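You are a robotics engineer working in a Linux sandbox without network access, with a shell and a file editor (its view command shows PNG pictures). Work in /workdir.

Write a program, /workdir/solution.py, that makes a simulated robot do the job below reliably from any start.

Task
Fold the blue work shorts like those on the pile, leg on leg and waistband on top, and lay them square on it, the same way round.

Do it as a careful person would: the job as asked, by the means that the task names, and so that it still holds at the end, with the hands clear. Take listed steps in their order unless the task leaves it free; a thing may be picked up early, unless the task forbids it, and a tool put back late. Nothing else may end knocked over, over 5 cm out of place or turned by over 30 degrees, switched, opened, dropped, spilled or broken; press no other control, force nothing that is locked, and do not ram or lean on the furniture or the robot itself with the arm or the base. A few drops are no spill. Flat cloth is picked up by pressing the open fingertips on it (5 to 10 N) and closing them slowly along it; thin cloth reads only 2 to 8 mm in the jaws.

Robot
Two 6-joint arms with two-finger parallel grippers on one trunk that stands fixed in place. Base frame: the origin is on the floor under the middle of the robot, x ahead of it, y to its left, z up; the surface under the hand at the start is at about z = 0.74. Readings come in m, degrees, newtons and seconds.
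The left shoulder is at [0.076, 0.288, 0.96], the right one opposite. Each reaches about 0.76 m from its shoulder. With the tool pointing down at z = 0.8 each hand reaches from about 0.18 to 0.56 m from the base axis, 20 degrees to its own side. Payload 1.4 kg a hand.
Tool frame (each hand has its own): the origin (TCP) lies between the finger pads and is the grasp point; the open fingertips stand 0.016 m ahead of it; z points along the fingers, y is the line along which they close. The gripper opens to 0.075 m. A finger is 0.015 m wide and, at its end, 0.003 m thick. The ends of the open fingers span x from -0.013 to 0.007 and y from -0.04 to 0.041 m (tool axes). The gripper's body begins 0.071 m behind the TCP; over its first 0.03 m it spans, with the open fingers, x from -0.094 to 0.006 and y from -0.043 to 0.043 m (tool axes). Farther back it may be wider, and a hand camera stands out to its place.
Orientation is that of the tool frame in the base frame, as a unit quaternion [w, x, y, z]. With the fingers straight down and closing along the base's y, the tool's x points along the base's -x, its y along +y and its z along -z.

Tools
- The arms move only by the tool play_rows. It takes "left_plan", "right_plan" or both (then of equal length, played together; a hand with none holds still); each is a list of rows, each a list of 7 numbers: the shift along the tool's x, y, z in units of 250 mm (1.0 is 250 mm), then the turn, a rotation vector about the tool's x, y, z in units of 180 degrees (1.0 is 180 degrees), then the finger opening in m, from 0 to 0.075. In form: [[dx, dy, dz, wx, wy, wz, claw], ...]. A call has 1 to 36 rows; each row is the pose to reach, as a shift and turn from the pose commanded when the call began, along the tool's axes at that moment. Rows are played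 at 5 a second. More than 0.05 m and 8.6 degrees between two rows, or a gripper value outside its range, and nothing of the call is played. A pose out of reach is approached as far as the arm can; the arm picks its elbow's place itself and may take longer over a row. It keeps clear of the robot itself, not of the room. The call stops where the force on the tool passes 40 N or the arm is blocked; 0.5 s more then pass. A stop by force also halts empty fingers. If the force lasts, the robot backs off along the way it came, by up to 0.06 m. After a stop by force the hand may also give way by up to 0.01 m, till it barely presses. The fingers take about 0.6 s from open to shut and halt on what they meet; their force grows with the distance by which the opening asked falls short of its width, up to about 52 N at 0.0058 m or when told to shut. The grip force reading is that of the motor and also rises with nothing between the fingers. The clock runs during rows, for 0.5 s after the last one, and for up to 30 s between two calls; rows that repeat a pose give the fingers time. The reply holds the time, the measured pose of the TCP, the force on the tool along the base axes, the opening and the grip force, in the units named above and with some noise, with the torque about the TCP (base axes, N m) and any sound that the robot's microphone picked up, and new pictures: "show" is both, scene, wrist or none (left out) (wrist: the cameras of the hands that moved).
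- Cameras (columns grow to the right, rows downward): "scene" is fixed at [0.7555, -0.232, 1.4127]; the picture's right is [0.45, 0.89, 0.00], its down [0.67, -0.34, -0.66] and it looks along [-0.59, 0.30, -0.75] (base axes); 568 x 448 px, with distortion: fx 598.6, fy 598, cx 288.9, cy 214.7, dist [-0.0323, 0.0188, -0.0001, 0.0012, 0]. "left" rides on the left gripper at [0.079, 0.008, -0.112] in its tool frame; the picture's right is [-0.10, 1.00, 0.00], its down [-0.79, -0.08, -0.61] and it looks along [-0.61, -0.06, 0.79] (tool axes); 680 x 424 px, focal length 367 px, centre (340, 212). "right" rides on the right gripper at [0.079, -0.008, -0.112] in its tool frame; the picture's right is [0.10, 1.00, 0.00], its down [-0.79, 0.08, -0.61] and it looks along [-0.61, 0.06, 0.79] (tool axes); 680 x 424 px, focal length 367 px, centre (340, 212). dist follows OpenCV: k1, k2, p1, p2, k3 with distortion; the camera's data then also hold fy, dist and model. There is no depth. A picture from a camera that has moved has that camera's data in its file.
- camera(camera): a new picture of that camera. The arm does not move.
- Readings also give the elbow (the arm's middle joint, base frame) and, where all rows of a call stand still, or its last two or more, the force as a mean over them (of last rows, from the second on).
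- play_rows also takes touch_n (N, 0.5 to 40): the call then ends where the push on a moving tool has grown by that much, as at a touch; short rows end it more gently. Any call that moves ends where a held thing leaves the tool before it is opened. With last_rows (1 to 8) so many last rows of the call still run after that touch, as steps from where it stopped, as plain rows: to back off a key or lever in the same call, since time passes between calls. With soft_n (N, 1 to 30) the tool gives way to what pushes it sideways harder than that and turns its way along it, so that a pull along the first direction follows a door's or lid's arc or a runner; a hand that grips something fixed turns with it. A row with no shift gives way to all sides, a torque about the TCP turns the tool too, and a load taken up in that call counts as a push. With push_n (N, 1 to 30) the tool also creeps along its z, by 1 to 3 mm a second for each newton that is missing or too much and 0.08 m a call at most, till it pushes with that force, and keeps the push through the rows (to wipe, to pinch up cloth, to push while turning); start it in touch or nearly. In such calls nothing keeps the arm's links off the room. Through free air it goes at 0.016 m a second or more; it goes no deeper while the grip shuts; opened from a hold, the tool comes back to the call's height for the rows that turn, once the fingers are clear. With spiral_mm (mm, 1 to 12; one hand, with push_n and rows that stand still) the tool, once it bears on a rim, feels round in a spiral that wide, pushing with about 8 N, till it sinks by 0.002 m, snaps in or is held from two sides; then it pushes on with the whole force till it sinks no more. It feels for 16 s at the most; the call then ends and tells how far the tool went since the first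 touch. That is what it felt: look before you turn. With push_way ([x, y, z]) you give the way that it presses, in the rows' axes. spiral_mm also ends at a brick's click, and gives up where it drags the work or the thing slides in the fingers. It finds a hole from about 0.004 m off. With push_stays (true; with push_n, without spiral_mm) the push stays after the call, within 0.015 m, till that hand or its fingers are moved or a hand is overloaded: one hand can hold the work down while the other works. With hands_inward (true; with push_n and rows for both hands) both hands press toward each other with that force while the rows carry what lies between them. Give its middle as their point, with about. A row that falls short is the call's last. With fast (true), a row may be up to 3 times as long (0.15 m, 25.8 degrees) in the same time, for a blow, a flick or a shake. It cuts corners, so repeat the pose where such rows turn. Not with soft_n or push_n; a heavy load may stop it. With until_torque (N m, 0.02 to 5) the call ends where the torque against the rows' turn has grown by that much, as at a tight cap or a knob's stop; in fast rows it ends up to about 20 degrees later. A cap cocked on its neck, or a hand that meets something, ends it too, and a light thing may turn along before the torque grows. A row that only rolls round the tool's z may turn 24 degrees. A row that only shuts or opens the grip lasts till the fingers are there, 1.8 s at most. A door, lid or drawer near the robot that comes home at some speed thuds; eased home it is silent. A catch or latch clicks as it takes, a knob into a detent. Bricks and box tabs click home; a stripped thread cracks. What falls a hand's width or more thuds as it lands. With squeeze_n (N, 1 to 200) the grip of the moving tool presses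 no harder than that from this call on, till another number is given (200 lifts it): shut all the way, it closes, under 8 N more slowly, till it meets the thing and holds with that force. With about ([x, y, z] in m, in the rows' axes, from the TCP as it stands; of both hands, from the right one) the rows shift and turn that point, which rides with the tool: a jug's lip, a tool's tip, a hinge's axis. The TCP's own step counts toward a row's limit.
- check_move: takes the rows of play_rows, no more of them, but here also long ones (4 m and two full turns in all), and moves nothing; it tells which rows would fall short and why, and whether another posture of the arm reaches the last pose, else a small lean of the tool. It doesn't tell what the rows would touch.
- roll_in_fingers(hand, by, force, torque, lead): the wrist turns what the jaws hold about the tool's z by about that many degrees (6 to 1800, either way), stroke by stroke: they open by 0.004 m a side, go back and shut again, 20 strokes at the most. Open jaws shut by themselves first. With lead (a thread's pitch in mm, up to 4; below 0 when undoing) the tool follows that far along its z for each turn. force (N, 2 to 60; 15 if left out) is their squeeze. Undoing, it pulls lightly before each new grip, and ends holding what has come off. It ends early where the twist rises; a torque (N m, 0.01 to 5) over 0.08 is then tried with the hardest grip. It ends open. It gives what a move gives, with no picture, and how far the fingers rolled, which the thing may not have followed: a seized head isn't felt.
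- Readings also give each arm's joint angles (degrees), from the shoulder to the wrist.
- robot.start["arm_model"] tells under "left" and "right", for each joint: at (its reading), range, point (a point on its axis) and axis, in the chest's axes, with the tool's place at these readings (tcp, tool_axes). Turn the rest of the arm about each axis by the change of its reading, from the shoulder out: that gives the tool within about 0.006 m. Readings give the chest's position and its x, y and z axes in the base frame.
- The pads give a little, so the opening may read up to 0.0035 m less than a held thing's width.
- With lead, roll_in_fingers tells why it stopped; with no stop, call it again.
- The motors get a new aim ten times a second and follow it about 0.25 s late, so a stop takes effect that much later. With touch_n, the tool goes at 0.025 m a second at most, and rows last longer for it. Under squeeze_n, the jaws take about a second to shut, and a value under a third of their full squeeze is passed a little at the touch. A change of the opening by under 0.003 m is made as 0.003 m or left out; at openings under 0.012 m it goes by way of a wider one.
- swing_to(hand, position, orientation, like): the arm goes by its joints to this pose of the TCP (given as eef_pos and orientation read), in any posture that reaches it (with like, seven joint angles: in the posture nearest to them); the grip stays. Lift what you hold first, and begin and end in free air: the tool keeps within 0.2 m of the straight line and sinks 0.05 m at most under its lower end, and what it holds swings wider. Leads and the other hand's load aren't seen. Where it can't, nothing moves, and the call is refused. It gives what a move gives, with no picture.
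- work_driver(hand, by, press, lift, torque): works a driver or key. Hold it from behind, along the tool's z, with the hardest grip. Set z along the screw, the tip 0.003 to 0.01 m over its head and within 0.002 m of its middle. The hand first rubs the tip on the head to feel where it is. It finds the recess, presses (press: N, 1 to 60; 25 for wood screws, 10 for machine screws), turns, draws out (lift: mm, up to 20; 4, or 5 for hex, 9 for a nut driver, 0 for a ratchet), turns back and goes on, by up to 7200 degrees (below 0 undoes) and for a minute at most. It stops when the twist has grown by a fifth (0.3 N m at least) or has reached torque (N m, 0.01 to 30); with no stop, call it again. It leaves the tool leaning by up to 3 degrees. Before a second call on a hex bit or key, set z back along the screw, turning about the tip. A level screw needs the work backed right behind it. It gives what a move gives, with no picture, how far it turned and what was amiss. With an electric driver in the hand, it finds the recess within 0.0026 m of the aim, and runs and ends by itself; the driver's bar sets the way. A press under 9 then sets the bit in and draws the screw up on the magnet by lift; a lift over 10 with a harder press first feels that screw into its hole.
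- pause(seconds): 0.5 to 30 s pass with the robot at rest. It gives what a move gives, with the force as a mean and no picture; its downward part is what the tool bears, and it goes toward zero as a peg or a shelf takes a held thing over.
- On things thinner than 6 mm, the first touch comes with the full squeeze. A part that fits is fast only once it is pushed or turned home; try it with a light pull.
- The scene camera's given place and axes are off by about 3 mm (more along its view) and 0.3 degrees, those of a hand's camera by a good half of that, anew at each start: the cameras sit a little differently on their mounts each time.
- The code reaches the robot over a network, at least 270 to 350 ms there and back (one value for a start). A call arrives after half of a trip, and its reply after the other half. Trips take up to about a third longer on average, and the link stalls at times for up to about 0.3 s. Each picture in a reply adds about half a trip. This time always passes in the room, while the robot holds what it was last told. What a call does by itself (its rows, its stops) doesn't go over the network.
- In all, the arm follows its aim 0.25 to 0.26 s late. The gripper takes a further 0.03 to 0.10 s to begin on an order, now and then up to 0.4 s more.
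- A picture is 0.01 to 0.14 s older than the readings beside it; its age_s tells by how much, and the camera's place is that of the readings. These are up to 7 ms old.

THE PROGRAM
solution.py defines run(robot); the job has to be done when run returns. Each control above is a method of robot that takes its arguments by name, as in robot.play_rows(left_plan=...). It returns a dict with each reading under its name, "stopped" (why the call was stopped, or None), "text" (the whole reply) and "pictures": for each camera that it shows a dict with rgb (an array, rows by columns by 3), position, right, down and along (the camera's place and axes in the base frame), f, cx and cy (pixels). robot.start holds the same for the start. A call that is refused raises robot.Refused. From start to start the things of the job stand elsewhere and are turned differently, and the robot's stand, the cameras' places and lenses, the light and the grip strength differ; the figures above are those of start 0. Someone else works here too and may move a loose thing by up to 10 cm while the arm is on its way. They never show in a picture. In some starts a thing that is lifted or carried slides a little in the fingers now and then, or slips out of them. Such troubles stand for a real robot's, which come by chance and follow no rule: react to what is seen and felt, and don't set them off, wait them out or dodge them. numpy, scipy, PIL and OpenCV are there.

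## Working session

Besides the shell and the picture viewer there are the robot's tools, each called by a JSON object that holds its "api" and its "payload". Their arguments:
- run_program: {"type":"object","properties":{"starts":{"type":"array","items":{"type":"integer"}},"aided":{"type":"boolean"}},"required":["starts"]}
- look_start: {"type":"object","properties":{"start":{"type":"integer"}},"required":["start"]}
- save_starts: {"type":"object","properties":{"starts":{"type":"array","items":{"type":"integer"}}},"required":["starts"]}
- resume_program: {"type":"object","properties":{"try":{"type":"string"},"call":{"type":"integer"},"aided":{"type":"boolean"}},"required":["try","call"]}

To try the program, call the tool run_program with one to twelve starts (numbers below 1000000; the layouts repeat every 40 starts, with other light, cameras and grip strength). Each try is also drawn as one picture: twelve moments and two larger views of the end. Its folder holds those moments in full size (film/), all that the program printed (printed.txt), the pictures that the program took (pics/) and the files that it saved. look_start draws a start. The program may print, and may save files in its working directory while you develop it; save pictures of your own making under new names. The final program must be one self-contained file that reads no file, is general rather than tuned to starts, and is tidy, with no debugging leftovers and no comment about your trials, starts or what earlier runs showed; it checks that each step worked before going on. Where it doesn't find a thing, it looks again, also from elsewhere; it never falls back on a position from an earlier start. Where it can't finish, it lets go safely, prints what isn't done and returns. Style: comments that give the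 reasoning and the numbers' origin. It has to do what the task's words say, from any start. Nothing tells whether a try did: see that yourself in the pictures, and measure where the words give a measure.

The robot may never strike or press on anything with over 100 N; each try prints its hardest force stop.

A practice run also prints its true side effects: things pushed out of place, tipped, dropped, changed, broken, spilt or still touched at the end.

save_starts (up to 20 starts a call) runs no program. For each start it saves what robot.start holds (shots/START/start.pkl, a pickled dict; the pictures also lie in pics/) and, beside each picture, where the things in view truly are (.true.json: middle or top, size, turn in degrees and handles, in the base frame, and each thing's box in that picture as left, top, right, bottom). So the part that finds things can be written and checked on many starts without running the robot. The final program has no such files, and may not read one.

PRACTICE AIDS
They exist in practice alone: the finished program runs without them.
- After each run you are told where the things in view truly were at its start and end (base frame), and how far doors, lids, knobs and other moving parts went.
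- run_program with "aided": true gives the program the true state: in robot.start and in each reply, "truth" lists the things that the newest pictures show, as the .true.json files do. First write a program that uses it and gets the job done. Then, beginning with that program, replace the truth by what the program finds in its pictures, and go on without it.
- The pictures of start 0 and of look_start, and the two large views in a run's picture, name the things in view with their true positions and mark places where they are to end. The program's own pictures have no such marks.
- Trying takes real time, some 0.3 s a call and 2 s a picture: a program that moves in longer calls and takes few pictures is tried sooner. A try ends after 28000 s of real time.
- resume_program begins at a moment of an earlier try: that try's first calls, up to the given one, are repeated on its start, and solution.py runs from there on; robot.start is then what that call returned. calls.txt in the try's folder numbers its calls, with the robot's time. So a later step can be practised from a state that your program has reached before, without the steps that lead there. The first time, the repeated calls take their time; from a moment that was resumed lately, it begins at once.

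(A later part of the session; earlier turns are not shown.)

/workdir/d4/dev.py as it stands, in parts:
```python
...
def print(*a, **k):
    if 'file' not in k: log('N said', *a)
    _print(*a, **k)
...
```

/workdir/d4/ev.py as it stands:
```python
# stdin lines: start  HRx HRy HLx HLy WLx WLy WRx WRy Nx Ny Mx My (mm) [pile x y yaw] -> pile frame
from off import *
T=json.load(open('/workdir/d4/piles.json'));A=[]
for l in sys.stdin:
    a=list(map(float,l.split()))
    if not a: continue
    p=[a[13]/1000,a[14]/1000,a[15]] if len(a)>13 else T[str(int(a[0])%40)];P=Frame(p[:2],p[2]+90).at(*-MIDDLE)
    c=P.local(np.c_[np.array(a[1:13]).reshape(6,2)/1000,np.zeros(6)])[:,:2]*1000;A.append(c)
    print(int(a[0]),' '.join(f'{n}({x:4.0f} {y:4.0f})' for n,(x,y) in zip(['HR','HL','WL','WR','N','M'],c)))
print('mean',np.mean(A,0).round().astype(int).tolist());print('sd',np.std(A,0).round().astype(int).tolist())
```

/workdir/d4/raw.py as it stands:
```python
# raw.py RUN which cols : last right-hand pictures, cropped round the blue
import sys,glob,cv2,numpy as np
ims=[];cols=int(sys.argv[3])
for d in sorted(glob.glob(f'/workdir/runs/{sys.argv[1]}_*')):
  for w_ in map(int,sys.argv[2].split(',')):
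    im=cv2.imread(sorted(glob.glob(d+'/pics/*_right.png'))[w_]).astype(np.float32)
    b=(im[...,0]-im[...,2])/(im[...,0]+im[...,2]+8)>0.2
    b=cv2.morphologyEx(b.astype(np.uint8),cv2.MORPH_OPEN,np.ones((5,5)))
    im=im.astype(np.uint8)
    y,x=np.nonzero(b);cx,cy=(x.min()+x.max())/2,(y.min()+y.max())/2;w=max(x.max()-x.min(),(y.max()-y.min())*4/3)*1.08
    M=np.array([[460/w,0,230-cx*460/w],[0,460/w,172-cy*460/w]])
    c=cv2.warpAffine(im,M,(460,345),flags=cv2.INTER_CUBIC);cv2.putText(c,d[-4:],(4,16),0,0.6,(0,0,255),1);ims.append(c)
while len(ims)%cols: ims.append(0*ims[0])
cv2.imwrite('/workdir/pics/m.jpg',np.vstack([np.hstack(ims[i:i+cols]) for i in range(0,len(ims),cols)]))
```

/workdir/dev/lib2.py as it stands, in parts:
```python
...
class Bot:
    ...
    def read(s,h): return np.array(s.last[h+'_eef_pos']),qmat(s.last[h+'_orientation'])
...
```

View /workdir/pics/m.jpg

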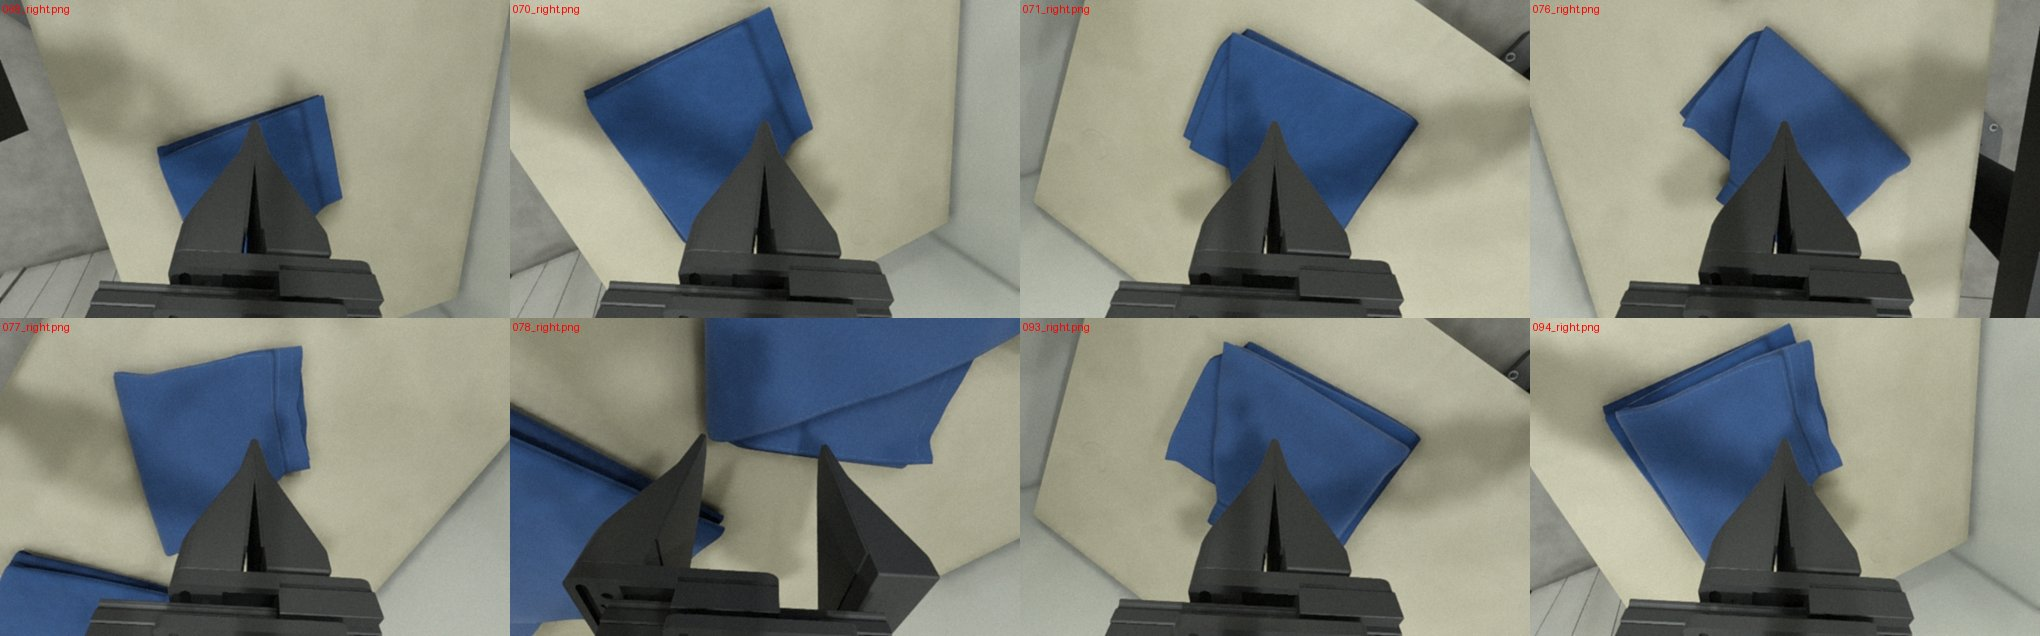

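```bash
cd /workdir/d4; cat > t58.py <<'E'
import glob,re,sys,numpy as np,json
np.set_printoptions(suppress=True,linewidth=200)
I=lambda s:np.array(re.findall(r'-?\d+\.?\d*',s),float)
for run in sys.argv[1:]:
  A=[]
  for d in sorted(glob.glob(f'../runs/{run}_start*')):
    L=open(d+'/log.txt').read().split('\n');G=lambda t:[l for l in L if l.startswith('N '+t)]
    if not G('c1') or '(' not in G('c1')[-1]: continue
    tp=I(G('truepile')[-1][11:].split(']')[0]);C=I(G('c1')[-1][4:]).reshape(4,3)[:,:2]
    mid=np.array([131,-158]);a=np.radians(-tp[2]);R=np.array([[np.cos(a),-np.sin(a)],[np.sin(a),np.cos(a)]]);C=(C-mid-tp[:2])@R.T+mid
    M=np.array([(0,0),(0,-279),(194,-302),(262,0)]);C=np.array([C[np.argmin(np.linalg.norm(C-m,axis=1))] for m in M])
    t=G('top seen')[-1];T=I(t[t.index('true'):].split(']')[0]);S=I(t[:t.index('true')])
    print(d[8:],(C-M).round().astype(int).tolist(),T,S,I(G('start')[-1])[:3]);A.append(np.r_[(C-M).ravel(),T,S[:3]])
  print(run,np.mean(A,0).round(1),np.std(A,0).round(1),sep='\n')
E
python3 t58.py 043 042; grep -n "CORNER_" old10/p4_033.py | head -4
```

```text
043_start1018 [[-4, -3], [4, 0], [10, 1], [-14, 4]] [-1.  1.  2.] [-2. -5.  4. 12.] [208.   69.   36.4]
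043_start1019 [[7, 0], [3, 1], [2, -11], [2, -9]] [ 4. -5. -1.] [ 4. -6.  1.  5.] [164.  69.  35.]
043_start1028 [[-11, -7], [-1, 1], [-2, 0], [-20, 16]] [-8.  4.  3.] [-7. -1.  3. 15.] [211.   72.   36.1]
043_start1034 [[2, -12], [2, -5], [8, -11], [-9, 0]] [ 1. -7.  1.] [ 0. -7.  2.  5.] [197.  73.  35.]
043_start1046 [[2, 0], [3, 0], [-1, -13], [3, 3]] [ 1. -3.  0.] [ 1. -8.  2.  6.] [209.   79.   36.2]
043_start1052 [[-10, 0], [1, 0], [8, 1], [-13, 4]] [-4.  2.  2.] [-5. -5.  3. 12.] [214.   75.   36.7]
043_start1059 [[1, 1], [-2, 1], [-6, -4], [2, 4]] [-2.  0. -1.] [ 1. -4.  1.  2.] [160.   72.   34.2]
043_start1065 [[-6, 3], [-8, 6], [-10, -5], [-14, 9]] [-10.   3.   0.] [-7. -5.  1. 11.] [171.   74.   35.8]
043_start1072 [[-2, 2], [0, 3], [4, -4], [-15, 4]] [-3.  1.  1.] [-5. -4.  2. 10.] [199.   74.   34.1]
043_start1075 [[14, 7], [0, 9], [13, -3], [7, -7]] [ 8.  1. -2.] [  8. -11.   2.   9.] [192.   75.   34.7]
043_start1076 [[11, 2], [-8, 3], [5, -13], [3, -16]] [ 2. -7. -3.] [  1. -16.   1.  16.] [202.   73.   36.1]
043_start115 [[16, 5], [2, 6], [8, -3], [20, -12]] [11. -2. -3.] [ 13. -15.  -1.  17.] [188.   76.   33.9]
043
[ 1.6 -0.2 -0.4  2.1  3.2 -5.4 -4.2  0.  -0.1 -1.  -0.1  0.2 -7.2  1.8]
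[ 8.5  4.9  3.8  3.5  6.6  5.  11.4  8.9  5.8  3.6  1.9  5.8  4.4  1.2]
042_start1046 [[-7, 2], [4, 2], [10, 6], [-26, 19]] [-4.  8.  4.] [-2.  4.  6. 17.] [214.   71.   35.7]
042_start1051 [[-1, 2], [9, 1], [16, 5], [-4, 6]] [5. 4. 2.] [1. 0. 3. 6.] [203.   70.   35.4]
042_start1059 [[26, 1], [1, 2], [-2, -20], [31, -31]] [ 13. -14.  -6.] [ 17. -15.  -4.  28.] [160.   68.   34.4]
042_start1065 [[6, 6], [12, -8], [-8, -11], [7, 2]] [ 4. -3. -1.] [ 1. -3.  0.  3.] [165.  84.  36.]
042_start1066 [[-2, -7], [14, -8], [19, -2], [-3, -5]] [ 7. -4.  3.] [ 0. -5.  2.  4.] [207.   72.   35.8]
042_start1072 [[11, 7], [-2, 11], [-1, -2], [-3, 1]] [ 1.  4. -2.] [-1. -3.  1.  4.] [198.   77.   33.6]
042_start1075 [[16, 8], [-4, 13], [9, -4], [6, -12]] [ 7.  0. -3.] [  9. -11.   2.  10.] [188.   76.   33.4]
042_start1076 [[8, 5], [1, 1], [5, -7], [1, -4]] [ 3. -1. -1.] [  0. -10.   1.   8.] [203.   73.   36.6]
042_start12 [[-6, 3], [4, 4], [9, 5], [-13, 7]] [-1.  5.  2.] [-3. -1.  3. 11.] [213.   76.   37.4]
042_start75 [[6, 11], [-3, 12], [12, 4], [4, 0]] [ 5.  6. -1.] [ 4. -3.  1.  5.] [192.   73.   34.4]
042
[ 5.8  3.7  3.6  2.9  6.8 -2.7 -0.  -1.6  4.   0.5 -0.3  2.6 -4.7  1.5]
[ 9.7  4.6  5.9  6.9  7.9  8.  13.8 12.4  4.5  6.1  2.9  5.8  5.4  2.4]
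367:CORNER_START = (0.205, 0.07, 35)   # beside the pile, 7 cm clear of it: u, v and the pair's turn
368:CORNER_VIA = (0.262, -0.104)
369:CORNER_END = (0.021, -0.258)      # the pinch gathers 50 mm of the edge, which unrolls toward u = 0
378:    u, v, turn = CORNER_START
```

```bash
cd /workdir/d4; cat p2_see.py; grep -n -i "start [0-9]\|trial\|debug\|earlier\|truth\|open(\|TODO" ../solution.py; python3 -m pyflakes ../solution.py 2>&1 | head
```

```text
# ---------------------------------------------------------------- outlines

class Outline:
    """An outline as points 2 mm apart, with outward normals.

    A camera above the thing sees the top of its rim against the table, a camera
    beside it the foot of the rim, so each point has both heights.
    """

    def __init__(self, points, normals, top, foot):
        self.points, self.normals, self.top, self.foot = points, normals, top, foot
        self.tree = cKDTree(points)

    @classmethod
    def polygon(cls, corners):
        """From anticlockwise corners (u, v, top, foot) in mm."""
        ring = np.vstack([corners, corners[:1]]) / 1000
        run = np.r_[0, np.cumsum(np.linalg.norm(np.diff(ring[:, :2], axis=0), axis=1))]
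        dense = np.stack([np.interp(np.arange(0, run[-1], 0.002), run, c) for c in ring.T], 1)
        along = np.roll(dense[:, :2], -1, 0) - np.roll(dense[:, :2], 1, 0)
        along /= np.linalg.norm(along, axis=1)[:, None]
        return cls(dense[:, :2], along[:, ::-1] * (1, -1), dense[:, 2], dense[:, 3])

    def part(self, wanted):
        keep = wanted(*self.points.T)
        return Outline(self.points[keep], self.normals[keep], self.top[keep], self.foot[keep])

    def raised(self, height):
        return Outline(self.points, self.normals, self.top + height, self.foot + height)


# The garment's cut, measured in calibrated pictures. Its frame is at the middle of the
# waistband's edge, with u toward the hems. The left half (u, v, height in mm) runs from
# the crotch along the inner seam, the hem, the side seam and the waistband.
LEFT_HALF = vec((293, 1, 2), (299, 9, 2), (318, 17, 2), (474, 34, 3), (480, 44, 4), (480, 272, 4),
                (482, 304, 7), (480, 313, 7), (472, 315, 6), (314, 301, 4), (304, 297, 4),
                (287, 285, 4), (264, 284, 4), (230, 278, 4), (183, 265, 5), (150, 253, 5),
                (95, 228, 5), (44, 199, 5), (6, 197, 8), (0, 190, 7), (2, 150, 4))[:, [0, 1, 2, 2]]
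RIGHT_HALF = LEFT_HALF[::-1] * (1, -1, 1, 1)
LENGTH, HEM_WIDTH = 0.48, 0.311   # from the waistband to the hems; from the middle to a hem's corner
FLAT = Outline.polygon(np.vstack([RIGHT_HALF, LEFT_HALF]))
WAIST = FLAT.part(lambda u, v: u < 0.14)
HEM_CORNER = FLAT.part(lambda u, v: (u > 0.38) & (v > 0.2))

# Leg on leg: the right half, twice as thick, with a fold from the crotch to the waistband.
HALF = Outline.polygon(np.vstack([RIGHT_HALF[:-2] * (1, 1, 0, 0) + (0, 0, 8, 3),
                                  [(290, -4, 9, 4), (0, -4, 11, 6)]]))
LEGS = HALF.part(lambda u, v: u > 0.35)
BAND = HALF.part(lambda u, v: u < 0.14)
WAIST_FOLDED = HALF.part(lambda u, v: (u < 0.08) | (v < -0.15))   # whatever the left leg does

# A folded pair, measured on the pile. Its frame is at the near left corner, where both
# folds meet; the hems end at u = 194 mm and the waistband lies 68 mm beyond them.
PAIR = Outline.polygon(vec((0, 0, 18, 8), (0, -279, 18, 8), (30, -288, 12, 3), (194, -302, 8, 3),
                           (194, -212, 8, 3), (218, -190, 22, 8), (262, -188, 22, 6), (262, 0, 20, 6)))
PAIR_WITHOUT_BAND = PAIR.part(lambda u, v: (u < 0.17) | (v < -0.22))
NEAR_CORNER = PAIR.part(lambda u, v: (u < 0.12) & (v < -0.15))
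MIDDLE = vec(0.131, -0.151)
FOLD = vec(LENGTH - 0.194, -0.005)          # the pair's frame in that of the unfolded shorts
PILE, ON_PILE = PAIR.raised(0.012), PAIR.raised(0.032)   # the pile is 32 mm high


# ---------------------------------------------------------------- seeing

class View:
    """One picture, reduced to cloth and table pixels and the rays along their border."""

    def __init__(self, picture, hand=None, pivot=None, lever=None):
        self.hand, self.lever = hand, lever
        self.given = (np.array(picture["position"]),
                      np.array([picture["right"], picture["down"], picture["along"]]))
        self.pivot = self.given[0] if pivot is None else pivot
        self.position, self.axes = self.given
        self.focal = vec(picture["f"], picture.get("fy", picture["f"]))
        self.centre = vec(picture["cx"], picture["cy"])
        self.distortion = np.array(picture.get("dist", np.zeros(5)))

        # Blueness is a ratio, so shadows hardly change it: the cloth has over 0.2, the
        # table under 0. Brightness counts relative to the table's, as the light varies.
        image = cv2.GaussianBlur(picture["rgb"].astype(np.float32), (0, 0), 0.8)
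        red, blue = image[..., 0], image[..., 2]
        blueness = (blue - red) / (blue + red + 8)
        table = np.percentile(np.r_[red[(blueness < 0.04) & (red > 110)], 140], 75)
        bare = (blueness < 0.04) & (red > 0.5 * table)
        grey = ((blueness < 0.17) & ~bare & (image.max(2) < 0.6 * table)).astype(np.uint8)
        robot = cv2.dilate(cv2.morphologyEx(grey, cv2.MORPH_OPEN, np.ones((5, 5))), np.ones((7, 7)))
        self.kind = ((blueness > 0.13) * 1.0 - bare).astype(np.float32) * (robot == 0)
        pixels, outward = self._border(red, blue, blueness, table)
        self.border, self.beyond = self._rays(pixels), self._rays(pixels + 3 * outward)

    @staticmethod
    def _border(red, blue, blueness, table):
        """Sub-pixel points, and their outward directions, where cloth meets bright table.

        Where the dark fingers cover the cloth, the far side is not bright: that is no border.
        """
        cloth = (blueness > 0.13).astype(np.uint8)
        rim = np.argwhere(cloth > cv2.erode(cloth, np.ones((3, 3))))[::3]
        slope = np.stack(np.gradient(cv2.GaussianBlur(cloth.astype(np.float32), (0, 0), 2)), -1)
        outward = -slope[rim[:, 0], rim[:, 1]]
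        outward /= np.linalg.norm(outward, axis=1)[:, None] + 1e-9
        steps = np.arange(-5, 5.1, 0.5)
        across = np.moveaxis(rim[:, None] + steps[:, None] * outward[:, None], -1, 0)
        tint, light, level = (map_coordinates(a, across, order=1, mode="nearest")
                              for a in (blueness, red, red - 0.8 * blue))
        middle = (level[:, 2] + level[:, -3]) / 2
        row, step = np.arange(len(rim)), np.argmax(level > middle[:, None], 1).clip(1)
        before, after = level[row, step - 1], level[row, step]
        offset = steps[step - 1] + 0.5 * (middle - before) / (after - before + 1e-9)
        clean = ((tint[:, 0] > 0.15) & (tint[:, -1] < 0.02) & (np.abs(offset) < 3)
                 & (light[:, -1] > np.maximum(0.47 * table, 1.6 * light[:, 0])))
        return (rim + offset[:, None] * outward)[clean, ::-1], outward[clean, ::-1]

    def _rays(self, pixels):
        plane = (pixels - self.centre) / self.focal
        if len(plane):
            plane = cv2.undistortPoints(plane[:, None], np.eye(3), self.distortion)[:, 0]
        return np.c_[plane, np.ones(len(plane))]

    def _hit(self, rays, height):
        return self.position + rays * ((TABLE + height - self.position[2]) / rays[:, 2])[:, None]

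    def correct(self, twist):
        """Turn the camera about its pivot and shift it, from the place that was given."""
        turn = rotation(twist[:3])
        self.position = self.pivot + turn @ (self.given[0] - self.pivot) + twist[3:]
        self.axes = self.given[1] @ turn.T

    def shows(self, points):
        """For a grid of points: 1 where cloth is seen, -1 where bare table, 0 where neither."""
        seen = (points - self.position) @ self.axes.T
        plane = seen[..., :2] / np.maximum(seen[..., 2:], 1e-3)
        square = np.minimum((plane ** 2).sum(-1, keepdims=True), 1)
        plane = plane * (1 + self.distortion[0] * square + self.distortion[1] * square ** 2)
        pixel = np.clip(plane * self.focal + self.centre, -9, 9999).astype(np.float32)
        return cv2.remap(self.kind, pixel[..., 0], pixel[..., 1], cv2.INTER_NEAREST)

    def match(self, outline, frame, scale):
        """Pair the border with an outline.

        Gives for each border point where it lies, the direction in which its miss grows,
        the miss, a weight, and its outline point (-1 if over 5 mm from any). The weight
        falls off beyond the scale, and for far or slanting rays, which are less sure.
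        """
        down = (self.border @ self.axes)[:, 2] < -0.2
        rays, beyond = self.border[down] @ self.axes, self.beyond[down] @ self.axes
        height = outline.top.mean()
        for _ in range(3):
            places = self._hit(rays, height)
            distance, nearest = outline.tree.query(frame.local(places)[:, :2])
            normals = outline.normals[nearest] @ frame.axes[:2, :2].T
            slant = -(normals * rays[:, :2]).sum(1) / rays[:, 2]
            used, height = height, np.where(slant > 0, outline.top[nearest], outline.foot[nearest])
        facing = ((self._hit(beyond, used) - places)[:, :2] * normals).sum(1) > 0
        miss = ((frame.local(places)[:, :2] - outline.points[nearest]) * outline.normals[nearest]).sum(1)
        gradient = np.c_[normals, slant]
        noise = (np.linalg.norm(places - self.position, axis=1) / self.focal[0] * np.hypot(1, slant)
                 + 0.25 * np.abs(slant) * (outline.top - outline.foot)[nearest] + 0.0005)
        weight = facing / (1 + (distance / (scale + noise)) ** 2) ** 2 / (noise + scale / 2) ** 2 / 3
        return places, gradient, miss, weight, np.where(facing & (distance < 0.005 + noise), nearest, -1)


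CELL = 0.005
GRID = np.stack(np.meshgrid(np.arange(0, 1.1, CELL), np.arange(-1.1, 1.0, CELL), [TABLE],
                            indexing="ij"), -1)[:, :, 0]


def evidence(views, points):
    """For a grid of points: 1 cloth, -1 bare, 0 unseen.

    Cloth can hide bare table but bare table cannot hide cloth, so it counts double.
    """
    seen = np.array([view.shows(points) for view in views])
    return np.sign((seen > 0).sum(0) - 2 * (seen < 0).sum(0))


def conflict(views, outline, frame, margin=0.025):
    """The share of the visible outline with bare table well inside or cloth well outside.

    Seen at a slant, the rim covers a spot outside at one height, but not at both.
    """
    probes = [np.c_[outline.points + side * margin * outline.normals, height]
              for side, height in ((-1, outline.foot), (1, 0 * outline.top), (1, outline.top))]
    inside, low, high = evidence(views, frame.placed(np.array(probes)))
    outside = np.minimum(low, high)
    return np.sum((inside < 0) | (outside > 0)) / max(50, np.sum((inside != 0) | (outside != 0)))


def support(views, outline, frame):
    """The share of the outline, in 2 cm pieces, along which a border is seen."""
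    hits = np.concatenate([view.match(outline, frame, 0.003)[4] for view in views])
    return len(np.unique(hits[hits >= 0] // 10)) / np.ceil(len(outline.points) / 10)


def merit(views, outline, frame):
    """How well the outline fits there, for choosing between frames."""
    return support(views, outline, frame) - conflict(views, outline, frame)


def borne_out(views, outline, frame, least=0.6):
    """Whether the views show the outline there; the fingers may hide a third of it."""
    return support(views, outline, frame) >= least and conflict(views, outline, frame) <= 0.15


def search(views, outline, guess, reach, turn, margin):
    """The frame near a guess with most cloth just inside the outline and table just outside."""
    seen = evidence(views, GRID + up(outline.foot.mean()))
    middle = outline.points.mean(0)
    points, normals = outline.points[::6] - middle, outline.normals[::6]
    probes = np.vstack([points - margin * normals, points + margin * normals])
    wanted = np.repeat([1, -1], len(points))
    steps = np.arange(-reach, reach + 1e-6, margin / 2)
    centres = guess(*middle)[:2] + np.stack(np.meshgrid(steps, steps), -1).reshape(-1, 2)
    best = (-np.inf, guess)
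    for heading in guess.heading + np.arange(-turn, turn + 1e-6, 2.5):
        spots = centres[:, None] + probes @ about_z(heading)[:2, :2].T
        cells = np.rint((spots - GRID[0, 0, :2]) / CELL).astype(int).clip(0, np.array(seen.shape) - 1)
        score = seen[cells[..., 0], cells[..., 1]] @ wanted
        if score.max() > best[0]:
            best = (score.max(), Frame(centres[score == score.max()].mean(0), heading).at(*-middle))
    return best[1]


def frame_slopes(places, gradient, frame):
    """How the misses change with the frame's shift along x and y and its turn."""
    return -np.c_[gradient[:, :2], np.cross(places - frame.origin, gradient)[:, 2]]


def moved(frame, step):
    return Frame(frame.origin[:2] + step[:2], frame.heading + np.degrees(step[2]))


def fit(views, outline, frame, scales=(0.012, 0.008, 0.006, 0.004, 0.003, 0.003), before=None):
    """Refine a frame by Gauss-Newton on the border, trusting far-off points ever less.

    With views from before the thing was laid down, a border outside the outline counts
    only where it is new: an old one belongs to what lies underneath.
    """
    for scale in scales:
        normal, pull = np.diag(1 / vec(0.02, 0.02, 0.1) ** 2), np.zeros(3)
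        for view in views:
            places, gradient, miss, weight, _ = view.match(outline, frame, scale)
            if before and len(places):
                old = min(before, key=lambda other: np.linalg.norm(other.position - view.position))
                new = old.shows((places - gradient * (0.005, 0.005, 0))[None])[0] < 0
                weight = weight * ((miss < 0) | new)
            slopes = frame_slopes(places, gradient, frame)
            normal += slopes.T @ (slopes * weight[:, None])
            pull += slopes.T @ (weight * miss)
        frame = moved(frame, -np.linalg.solve(normal, pull))
    return frame


def locate(views, outline, guess, reach=0.12, turn=20):
    """The best frame for an outline: at the guess, or within a reach that covers a move by 10 cm."""
    frames = [fit(views, outline, start) for start in (search(views, outline, guess, reach, turn, 0.014), guess)]
    return max(frames, key=lambda frame: merit(views, outline, frame))


def expect(what, views, outline, guess, reach=0.12, turn=20, least=0.6):
    """The frame of an outline that has to be in the views."""
    frame = locate(views, outline, guess, reach, turn)
    if not borne_out(views, outline, frame, least):
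        raise Failed(f"the pictures do not show {what}")
    return frame


def calibrate(views, frame):
    """Fit the flat shorts and both arms' errors to all views at once.

    The hands truly lie millimetres and degrees from their readings, too far for a pinch
    at an edge. The shorts serve as the calibration target. Unknown are their frame; for
    each arm six joint offsets and the camera's turn and shift on its mount; and a small
    error of each view. The spreads (rad, m) follow the errors that the task names.
    """
    arm = np.r_[0.008, 0.008, 0.008, 0.035, 0.025, 0.04, [0.003] * 3, [0.002] * 3]
    own = [np.repeat((0.002, 0.0008) if view.hand else (0.005, 0.003), 3) for view in views]
    spread = np.concatenate([vec(0.1, 0.1, 0.3), arm, arm] + own)
    levers = np.zeros((len(views), 6, len(spread)))
    for i, view in enumerate(views):
        levers[i, :, 27 + 6 * i:33 + 6 * i] = np.eye(6)
        if view.hand:
            first = 3 + 12 * HANDS.index(view.hand)
            levers[i, :, first:first + 12] = view.lever
    state = np.zeros(len(spread))
    for scale in (0.03, 0.03, 0.02, 0.015, 0.01, 0.006, 0.004, 0.002, 0.0015, 0.0012, 0.0012):
        normal, pull = np.diag(1 / spread ** 2), state / spread ** 2
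        for view, lever in zip(views, levers):
            view.correct(lever @ state)
            places, gradient, miss, weight, _ = view.match(FLAT, frame, scale)
            slopes = np.c_[np.cross(places - view.pivot, gradient), gradient] @ lever
            slopes[:, :3] = frame_slopes(places, gradient, frame)
            normal += slopes.T @ (slopes * weight[:, None])
            pull += slopes.T @ (weight * miss)
        state -= np.linalg.solve(normal, pull)
        frame, state[:3] = moved(frame, state[:3]), 0
    return frame, {"left": state[3:15], "right": state[15:27]}
python3.13: No module named pyflakes
```

```bash
cd /workdir; cmp solution.py d4/old12/solution_056.py && echo same
```

```text
same
```

{"api": "run_program", "payload": {"starts": [1120,1121,1122,1123,1124,1125,1126,1127,1128,1129,1130,1131]}}

```text
start 1120: the program ran to its end; ended at 220 s after 67 calls; force stops 0; side effects: none; picture: runs/057_start1120/film.png
truly, at the start (base frame, m): blue work shorts middle [0.476, -0.05, 0.743], its own corners (two of the hem, then the upper outer ends) [[0.735, -0.35, 0.746], [0.691, 0.283, 0.746], [0.221, 0.131, 0.747], [0.249, -0.261, 0.751]], the middle of its top edge [0.235, -0.067, 0.742], 100% lying open; folded blue shorts middle [0.446, -0.565, 0.764], turned -101.0 degrees; folded blue shorts middle [0.431, -0.554, 0.748], turned -104.0 degrees
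truly, at the end (base frame, m): blue work shorts middle [0.433, -0.531, 0.782], its own corners (two of the hem, then the upper outer ends) [[0.488, -0.716, 0.774], [0.482, -0.702, 0.798], [0.575, -0.584, 0.776], [0.562, -0.616, 0.784]], the middle of its top edge [0.59, -0.436, 0.797], 31% lying open
The shorts are folded and lie square on the pile.

start 1121: the program ran to its end; ended at 229 s after 73 calls; force stops 0; side effects: none; picture: runs/057_start1121/film.png
truly, at the start (base frame, m): blue work shorts middle [0.426, 0.1, 0.743], its own corners (two of the hem, then the upper outer ends) [[0.685, -0.2, 0.746], [0.641, 0.433, 0.746], [0.171, 0.281, 0.747], [0.199, -0.111, 0.751]], the middle of its top edge [0.185, 0.083, 0.742], 100% lying open; folded blue shorts middle [0.381, -0.431, 0.764], turned -101.0 degrees; folded blue shorts middle [0.366, -0.42, 0.748], turned -104.0 degrees
truly, at the end (base frame, m): blue work shorts middle [0.372, -0.411, 0.782], its own corners (two of the hem, then the upper outer ends) [[0.419, -0.598, 0.771], [0.427, -0.585, 0.794], [0.507, -0.486, 0.773], [0.501, -0.486, 0.798]], the middle of its top edge [0.535, -0.31, 0.794], 30% lying open; folded blue shorts middle [0.381, -0.431, 0.764], turned -101.0 degrees; folded blue shorts middle [0.366, -0.42, 0.748], turned -104.0 degrees
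The shorts are folded and lie square on the pile.

start 1122: the program ran to its end; ended at 213 s after 67 calls; force stops 0; side effects: none; picture: runs/057_start1122/film.png
truly, at the start (base frame, m): blue work shorts middle [0.426, 0.0, 0.743], its own corners (two of the hem, then the upper outer ends) [[0.685, -0.3, 0.746], [0.641, 0.333, 0.746], [0.171, 0.181, 0.747], [0.199, -0.211, 0.751]], the middle of its top edge [0.185, -0.017, 0.742], 100% lying open
truly, at the end (base frame, m): blue work shorts middle [0.352, -0.502, 0.781], its own corners (two of the hem, then the upper outer ends) [[0.428, -0.673, 0.774], [0.426, -0.679, 0.79], [0.497, -0.555, 0.775], [0.493, -0.545, 0.798]], the middle of its top edge [0.496, -0.368, 0.787], 30% lying open; folded blue shorts middle [0.376, -0.523, 0.764], turned -94.0 degrees; folded blue shorts middle [0.356, -0.518, 0.748], turned -97.0 degrees
The shorts are folded and lie square on the pile.

start 1123: the program ran to its end; ended at 233 s after 69 calls; force stops 0; side effects: none; picture: runs/057_start1123/film.png
truly, at the start (base frame, m): blue work shorts middle [0.426, -0.1, 0.743], its own corners (two of the hem, then the upper outer ends) [[0.685, -0.4, 0.746], [0.641, 0.233, 0.746], [0.171, 0.081, 0.747], [0.199, -0.311, 0.751]], the middle of its top edge [0.185, -0.117, 0.742], 100% lying open; folded blue shorts middle [0.398, -0.614, 0.764], turned -81.0 degrees; folded blue shorts middle [0.381, -0.613, 0.748], turned -84.0 degrees
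truly, at the end (base frame, m): blue work shorts middle [0.387, -0.6, 0.782], its own corners (two of the hem, then the upper outer ends) [[0.491, -0.759, 0.774], [0.482, -0.752, 0.793], [0.539, -0.614, 0.775], [0.532, -0.641, 0.791]], the middle of its top edge [0.512, -0.46, 0.799], 30% lying open; folded blue shorts middle [0.398, -0.614, 0.764], turned -81.0 degrees; folded blue shorts middle [0.381, -0.613, 0.748], turned -84.0 degrees
The shorts are folded and lie square on the pile.

start 1124: the program ran to its end; ended at 212 s after 67 calls; force stops 0; side effects: none; picture: runs/057_start1124/film.png
truly, at the start (base frame, m): blue work shorts middle [0.426, 0.0, 0.743], its own corners (two of the hem, then the upper outer ends) [[0.685, -0.3, 0.746], [0.641, 0.333, 0.746], [0.171, 0.181, 0.747], [0.199, -0.211, 0.751]], the middle of its top edge [0.185, -0.017, 0.742], 100% lying open; folded blue shorts middle [0.372, -0.513, 0.764], turned -93.0 degrees; folded blue shorts middle [0.351, -0.509, 0.748], turned -96.0 degrees
truly, at the end (base frame, m): blue work shorts middle [0.36, -0.501, 0.782], its own corners (two of the hem, then the upper outer ends) [[0.44, -0.672, 0.77], [0.438, -0.667, 0.79], [0.511, -0.549, 0.773], [0.495, -0.562, 0.788]], the middle of its top edge [0.506, -0.376, 0.798], 30% lying open; folded blue shorts middle [0.372, -0.513, 0.764], turned -93.0 degrees; folded blue shorts middle [0.351, -0.509, 0.748], turned -96.0 degrees
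The shorts are folded and lie square on the pile.

start 1125: the program ran to its end; ended at 209 s after 67 calls; force stops 0; side effects: none; picture: runs/057_start1125/film.png
truly, at the start (base frame, m): blue work shorts middle [0.426, -0.05, 0.743], its own corners (two of the hem, then the upper outer ends) [[0.685, -0.35, 0.746], [0.641, 0.283, 0.746], [0.171, 0.131, 0.747], [0.199, -0.261, 0.751]], the middle of its top edge [0.185, -0.067, 0.742], 100% lying open; folded blue shorts middle [0.382, -0.572, 0.764], turned -75.0 degrees; folded blue shorts middle [0.363, -0.568, 0.748], turned -77.0 degrees
truly, at the end (base frame, m): blue work shorts middle [0.366, -0.557, 0.782], its own corners (two of the hem, then the upper outer ends) [[0.497, -0.697, 0.772], [0.493, -0.689, 0.795], [0.517, -0.56, 0.777], [0.511, -0.557, 0.803]], the middle of its top edge [0.46, -0.387, 0.788], 30% lying open; folded blue shorts middle [0.382, -0.572, 0.764], turned -75.0 degrees; folded blue shorts middle [0.363, -0.568, 0.748], turned -77.0 degrees
The shorts are folded and lie square on the pile.

start 1126: the program ran to its end; ended at 213 s after 67 calls; force stops 0; side effects: none; picture: runs/057_start1126/film.png
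truly, at the start (base frame, m): blue work shorts middle [0.426, 0.0, 0.743], its own corners (two of the hem, then the upper outer ends) [[0.685, -0.3, 0.746], [0.641, 0.333, 0.746], [0.171, 0.181, 0.747], [0.199, -0.211, 0.751]], the middle of its top edge [0.185, -0.017, 0.742], 100% lying open; folded blue shorts middle [0.388, -0.521, 0.764], turned -95.0 degrees; folded blue shorts middle [0.369, -0.514, 0.748], turned -98.0 degrees
truly, at the end (base frame, m): blue work shorts middle [0.373, -0.507, 0.782], its own corners (two of the hem, then the upper outer ends) [[0.429, -0.692, 0.771], [0.426, -0.681, 0.795], [0.517, -0.563, 0.776], [0.509, -0.574, 0.802]], the middle of its top edge [0.531, -0.39, 0.796], 30% lying open; folded blue shorts middle [0.388, -0.521, 0.764], turned -95.0 degrees; folded blue shorts middle [0.369, -0.514, 0.748], turned -98.0 degrees
The shorts are folded and lie square on the pile.

start 1127: the program ran to its end; ended at 220 s after 67 calls; force stops 0; side effects: none; picture: runs/057_start1127/film.png
truly, at the start (base frame, m): blue work shorts middle [0.426, 0.0, 0.743], its own corners (two of the hem, then the upper outer ends) [[0.685, -0.3, 0.746], [0.641, 0.333, 0.746], [0.171, 0.181, 0.747], [0.199, -0.211, 0.751]], the middle of its top edge [0.185, -0.017, 0.742], 100% lying open; folded blue shorts middle [0.412, -0.501, 0.764], turned -89.0 degrees; folded blue shorts middle [0.392, -0.504, 0.748], turned -91.0 degrees
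truly, at the end (base frame, m): blue work shorts middle [0.396, -0.491, 0.782], its own corners (two of the hem, then the upper outer ends) [[0.485, -0.654, 0.772], [0.483, -0.658, 0.788], [0.538, -0.544, 0.773], [0.531, -0.549, 0.8]], the middle of its top edge [0.536, -0.364, 0.793], 29% lying open; folded blue shorts middle [0.412, -0.501, 0.764], turned -89.0 degrees; folded blue shorts middle [0.392, -0.504, 0.748], turned -91.0 degrees
The shorts are folded and lie square on the pile.

start 1128: the program ran to its end; ended at 213 s after 68 calls; force stops 0; side effects: none; picture: runs/057_start1128/film.png
truly, at the start (base frame, m): blue work shorts middle [0.476, 0.05, 0.743], its own corners (two of the hem, then the upper outer ends) [[0.735, -0.25, 0.746], [0.691, 0.383, 0.746], [0.221, 0.231, 0.747], [0.249, -0.161, 0.751]], the middle of its top edge [0.235, 0.033, 0.742], 100% lying open; folded blue shorts middle [0.441, -0.465, 0.764], turned -77.0 degrees; folded blue shorts middle [0.424, -0.463, 0.748], turned -80.0 degrees
truly, at the end (base frame, m): blue work shorts middle [0.418, -0.457, 0.782], its own corners (two of the hem, then the upper outer ends) [[0.542, -0.601, 0.773], [0.536, -0.594, 0.796], [0.57, -0.471, 0.776], [0.566, -0.476, 0.797]], the middle of its top edge [0.525, -0.299, 0.792], 30% lying open; folded blue shorts middle [0.441, -0.465, 0.764], turned -77.0 degrees; folded blue shorts middle [0.424, -0.463, 0.748], turned -80.0 degrees
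The shorts are folded and lie square on the pile.

start 1129: the program ran to its end; ended at 216 s after 67 calls; force stops 0; side effects: none; picture: runs/057_start1129/film.png
truly, at the start (base frame, m): blue work shorts middle [0.426, 0.0, 0.743], its own corners (two of the hem, then the upper outer ends) [[0.685, -0.3, 0.746], [0.641, 0.333, 0.746], [0.171, 0.181, 0.747], [0.199, -0.211, 0.751]], the middle of its top edge [0.185, -0.017, 0.742], 100% lying open; folded blue shorts middle [0.402, -0.512, 0.764], turned -90.0 degrees; folded blue shorts middle [0.382, -0.513, 0.748], turned -93.0 degrees
truly, at the end (base frame, m): blue work shorts middle [0.377, -0.491, 0.782], its own corners (two of the hem, then the upper outer ends) [[0.444, -0.669, 0.773], [0.45, -0.669, 0.791], [0.521, -0.541, 0.775], [0.531, -0.523, 0.79]], the middle of its top edge [0.521, -0.349, 0.779], 30% lying open; folded blue shorts middle [0.402, -0.512, 0.764], turned -90.0 degrees; folded blue shorts middle [0.382, -0.513, 0.748], turned -93.0 degrees
The shorts are folded and lie square on the pile.

start 1130: the program ran to its end; ended at 226 s after 69 calls; force stops 0; side effects: none; picture: runs/057_start1130/film.png
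truly, at the start (base frame, m): blue work shorts middle [0.426, -0.1, 0.743], its own corners (two of the hem, then the upper outer ends) [[0.685, -0.4, 0.746], [0.641, 0.233, 0.746], [0.171, 0.081, 0.747], [0.199, -0.311, 0.751]], the middle of its top edge [0.185, -0.117, 0.742], 100% lying open; folded blue shorts middle [0.395, -0.617, 0.764], turned -88.0 degrees; folded blue shorts middle [0.376, -0.619, 0.748], turned -90.0 degrees
truly, at the end (base frame, m): blue work shorts middle [0.378, -0.604, 0.782], its own corners (two of the hem, then the upper outer ends) [[0.461, -0.776, 0.775], [0.457, -0.768, 0.795], [0.528, -0.64, 0.778], [0.518, -0.653, 0.799]], the middle of its top edge [0.517, -0.465, 0.796], 30% lying open; folded blue shorts middle [0.395, -0.617, 0.764], turned -88.0 degrees; folded blue shorts middle [0.376, -0.619, 0.748], turned -90.0 degrees
The shorts are folded and lie square on the pile.

start 1131: the program ran to its end; ended at 209 s after 67 calls; force stops 0; side effects: none; picture: runs/057_start1131/film.png
truly, at the start (base frame, m): blue work shorts middle [0.426, 0.05, 0.743], its own corners (two of the hem, then the upper outer ends) [[0.685, -0.25, 0.746], [0.641, 0.383, 0.746], [0.171, 0.231, 0.747], [0.199, -0.161, 0.751]], the middle of its top edge [0.185, 0.033, 0.742], 100% lying open
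truly, at the end (base frame, m): blue work shorts middle [0.316, -0.479, 0.782], its own corners (two of the hem, then the upper outer ends) [[0.407, -0.649, 0.771], [0.404, -0.648, 0.79], [0.467, -0.509, 0.781], [0.454, -0.522, 0.8]], the middle of its top edge [0.45, -0.342, 0.796], 30% lying open; folded blue shorts middle [0.332, -0.494, 0.764], turned -89.0 degrees; folded blue shorts middle [0.313, -0.497, 0.748], turned -92.0 degrees
The shorts are folded and lie square on the pile.
```

```bash
cd /workdir/d4; python3 ev.py <<'E'
1120 488 -716 482 -702 575 -584 562 -616 590 -436 433 -531 446 -565 -101
1121 419 -598 427 -585 507 -486 501 -486 535 -310 372 -411 381 -431 -101
1122 428 -673 426 -679 497 -555 493 -545 496 -368 352 -502 376 -523 -94
1123 491 -759 482 -752 539 -614 532 -641 512 -460 387 -600 398 -614 -81
1124 440 -672 438 -667 511 -549 495 -562 506 -376 360 -501 372 -513 -93
1125 497 -697 493 -689 517 -560 511 -557 460 -387 366 -557 382 -572 -75
1126 429 -692 426 -681 517 -563 509 -574 531 -390 373 -507 388 -521 -95
1127 485 -654 483 -658 538 -544 531 -549 536 -364 396 -491 412 -501 -89
1128 542 -601 536 -594 570 -471 566 -476 525 -299 418 -457 441 -465 -77
1129 444 -669 450 -669 521 -541 531 -523 521 -349 377 -491 402 -512 -90
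1130 461 -776 457 -768 528 -640 518 -653 517 -465 378 -604 395 -617 -88
1131 407 -649 404 -648 467 -509 454 -522 450 -342 316 -479 332 -494 -89
E
python3 raw.py 057 -2,-1 6
```

```text
1120 HR( 201 -291) HL( 192 -279) WL( 261 -145) WR( 255 -179) N( 248    3) M( 112 -120)
1121 HR( 200 -308) HL( 206 -293) WL( 265 -181) WR( 259 -182) N( 259   -3) M( 118 -133)
1122 HR( 193 -297) HL( 192 -303) WL( 254 -174) WR( 249 -165) N( 240   12) M( 106 -132)
1123 HR( 200 -309) HL( 192 -300) WL( 270 -173) WR( 259 -199) N( 268  -17) M( 122 -135)
1124 HR( 207 -306) HL( 205 -301) WL( 272 -180) WR( 256 -193) N( 258   -7) M( 118 -140)
1125 HR( 210 -302) HL( 208 -293) WL( 265 -174) WR( 259 -170) N( 254    8) M( 119 -132)
1126 HR( 187 -318) HL( 183 -307) WL( 263 -182) WR( 256 -193) N( 262   -8) M( 115 -138)
1127 HR( 201 -305) HL( 199 -309) WL( 256 -196) WR( 249 -201) N( 257  -16) M( 115 -141)
1128 HR( 199 -306) HL( 195 -298) WL( 255 -186) WR( 250 -190) N( 250   -8) M( 110 -138)
1129 HR( 173 -308) HL( 179 -308) WL( 250 -180) WR( 260 -162) N( 250   12) M( 106 -130)
1130 HR( 191 -312) HL( 188 -304) WL( 263 -179) WR( 253 -191) N( 258   -3) M( 114 -137)
1131 HR( 203 -307) HL( 200 -306) WL( 266 -168) WR( 252 -181) N( 252   -1) M( 115 -136)
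mean [[197, -306], [195, -300], [262, -177], [255, -184], [255, -2], [114, -134]]
sd [[10, 7], [9, 8], [6, 12], [4, 12], [7, 9], [5, 5]]
```

View /workdir/pics/m.jpg

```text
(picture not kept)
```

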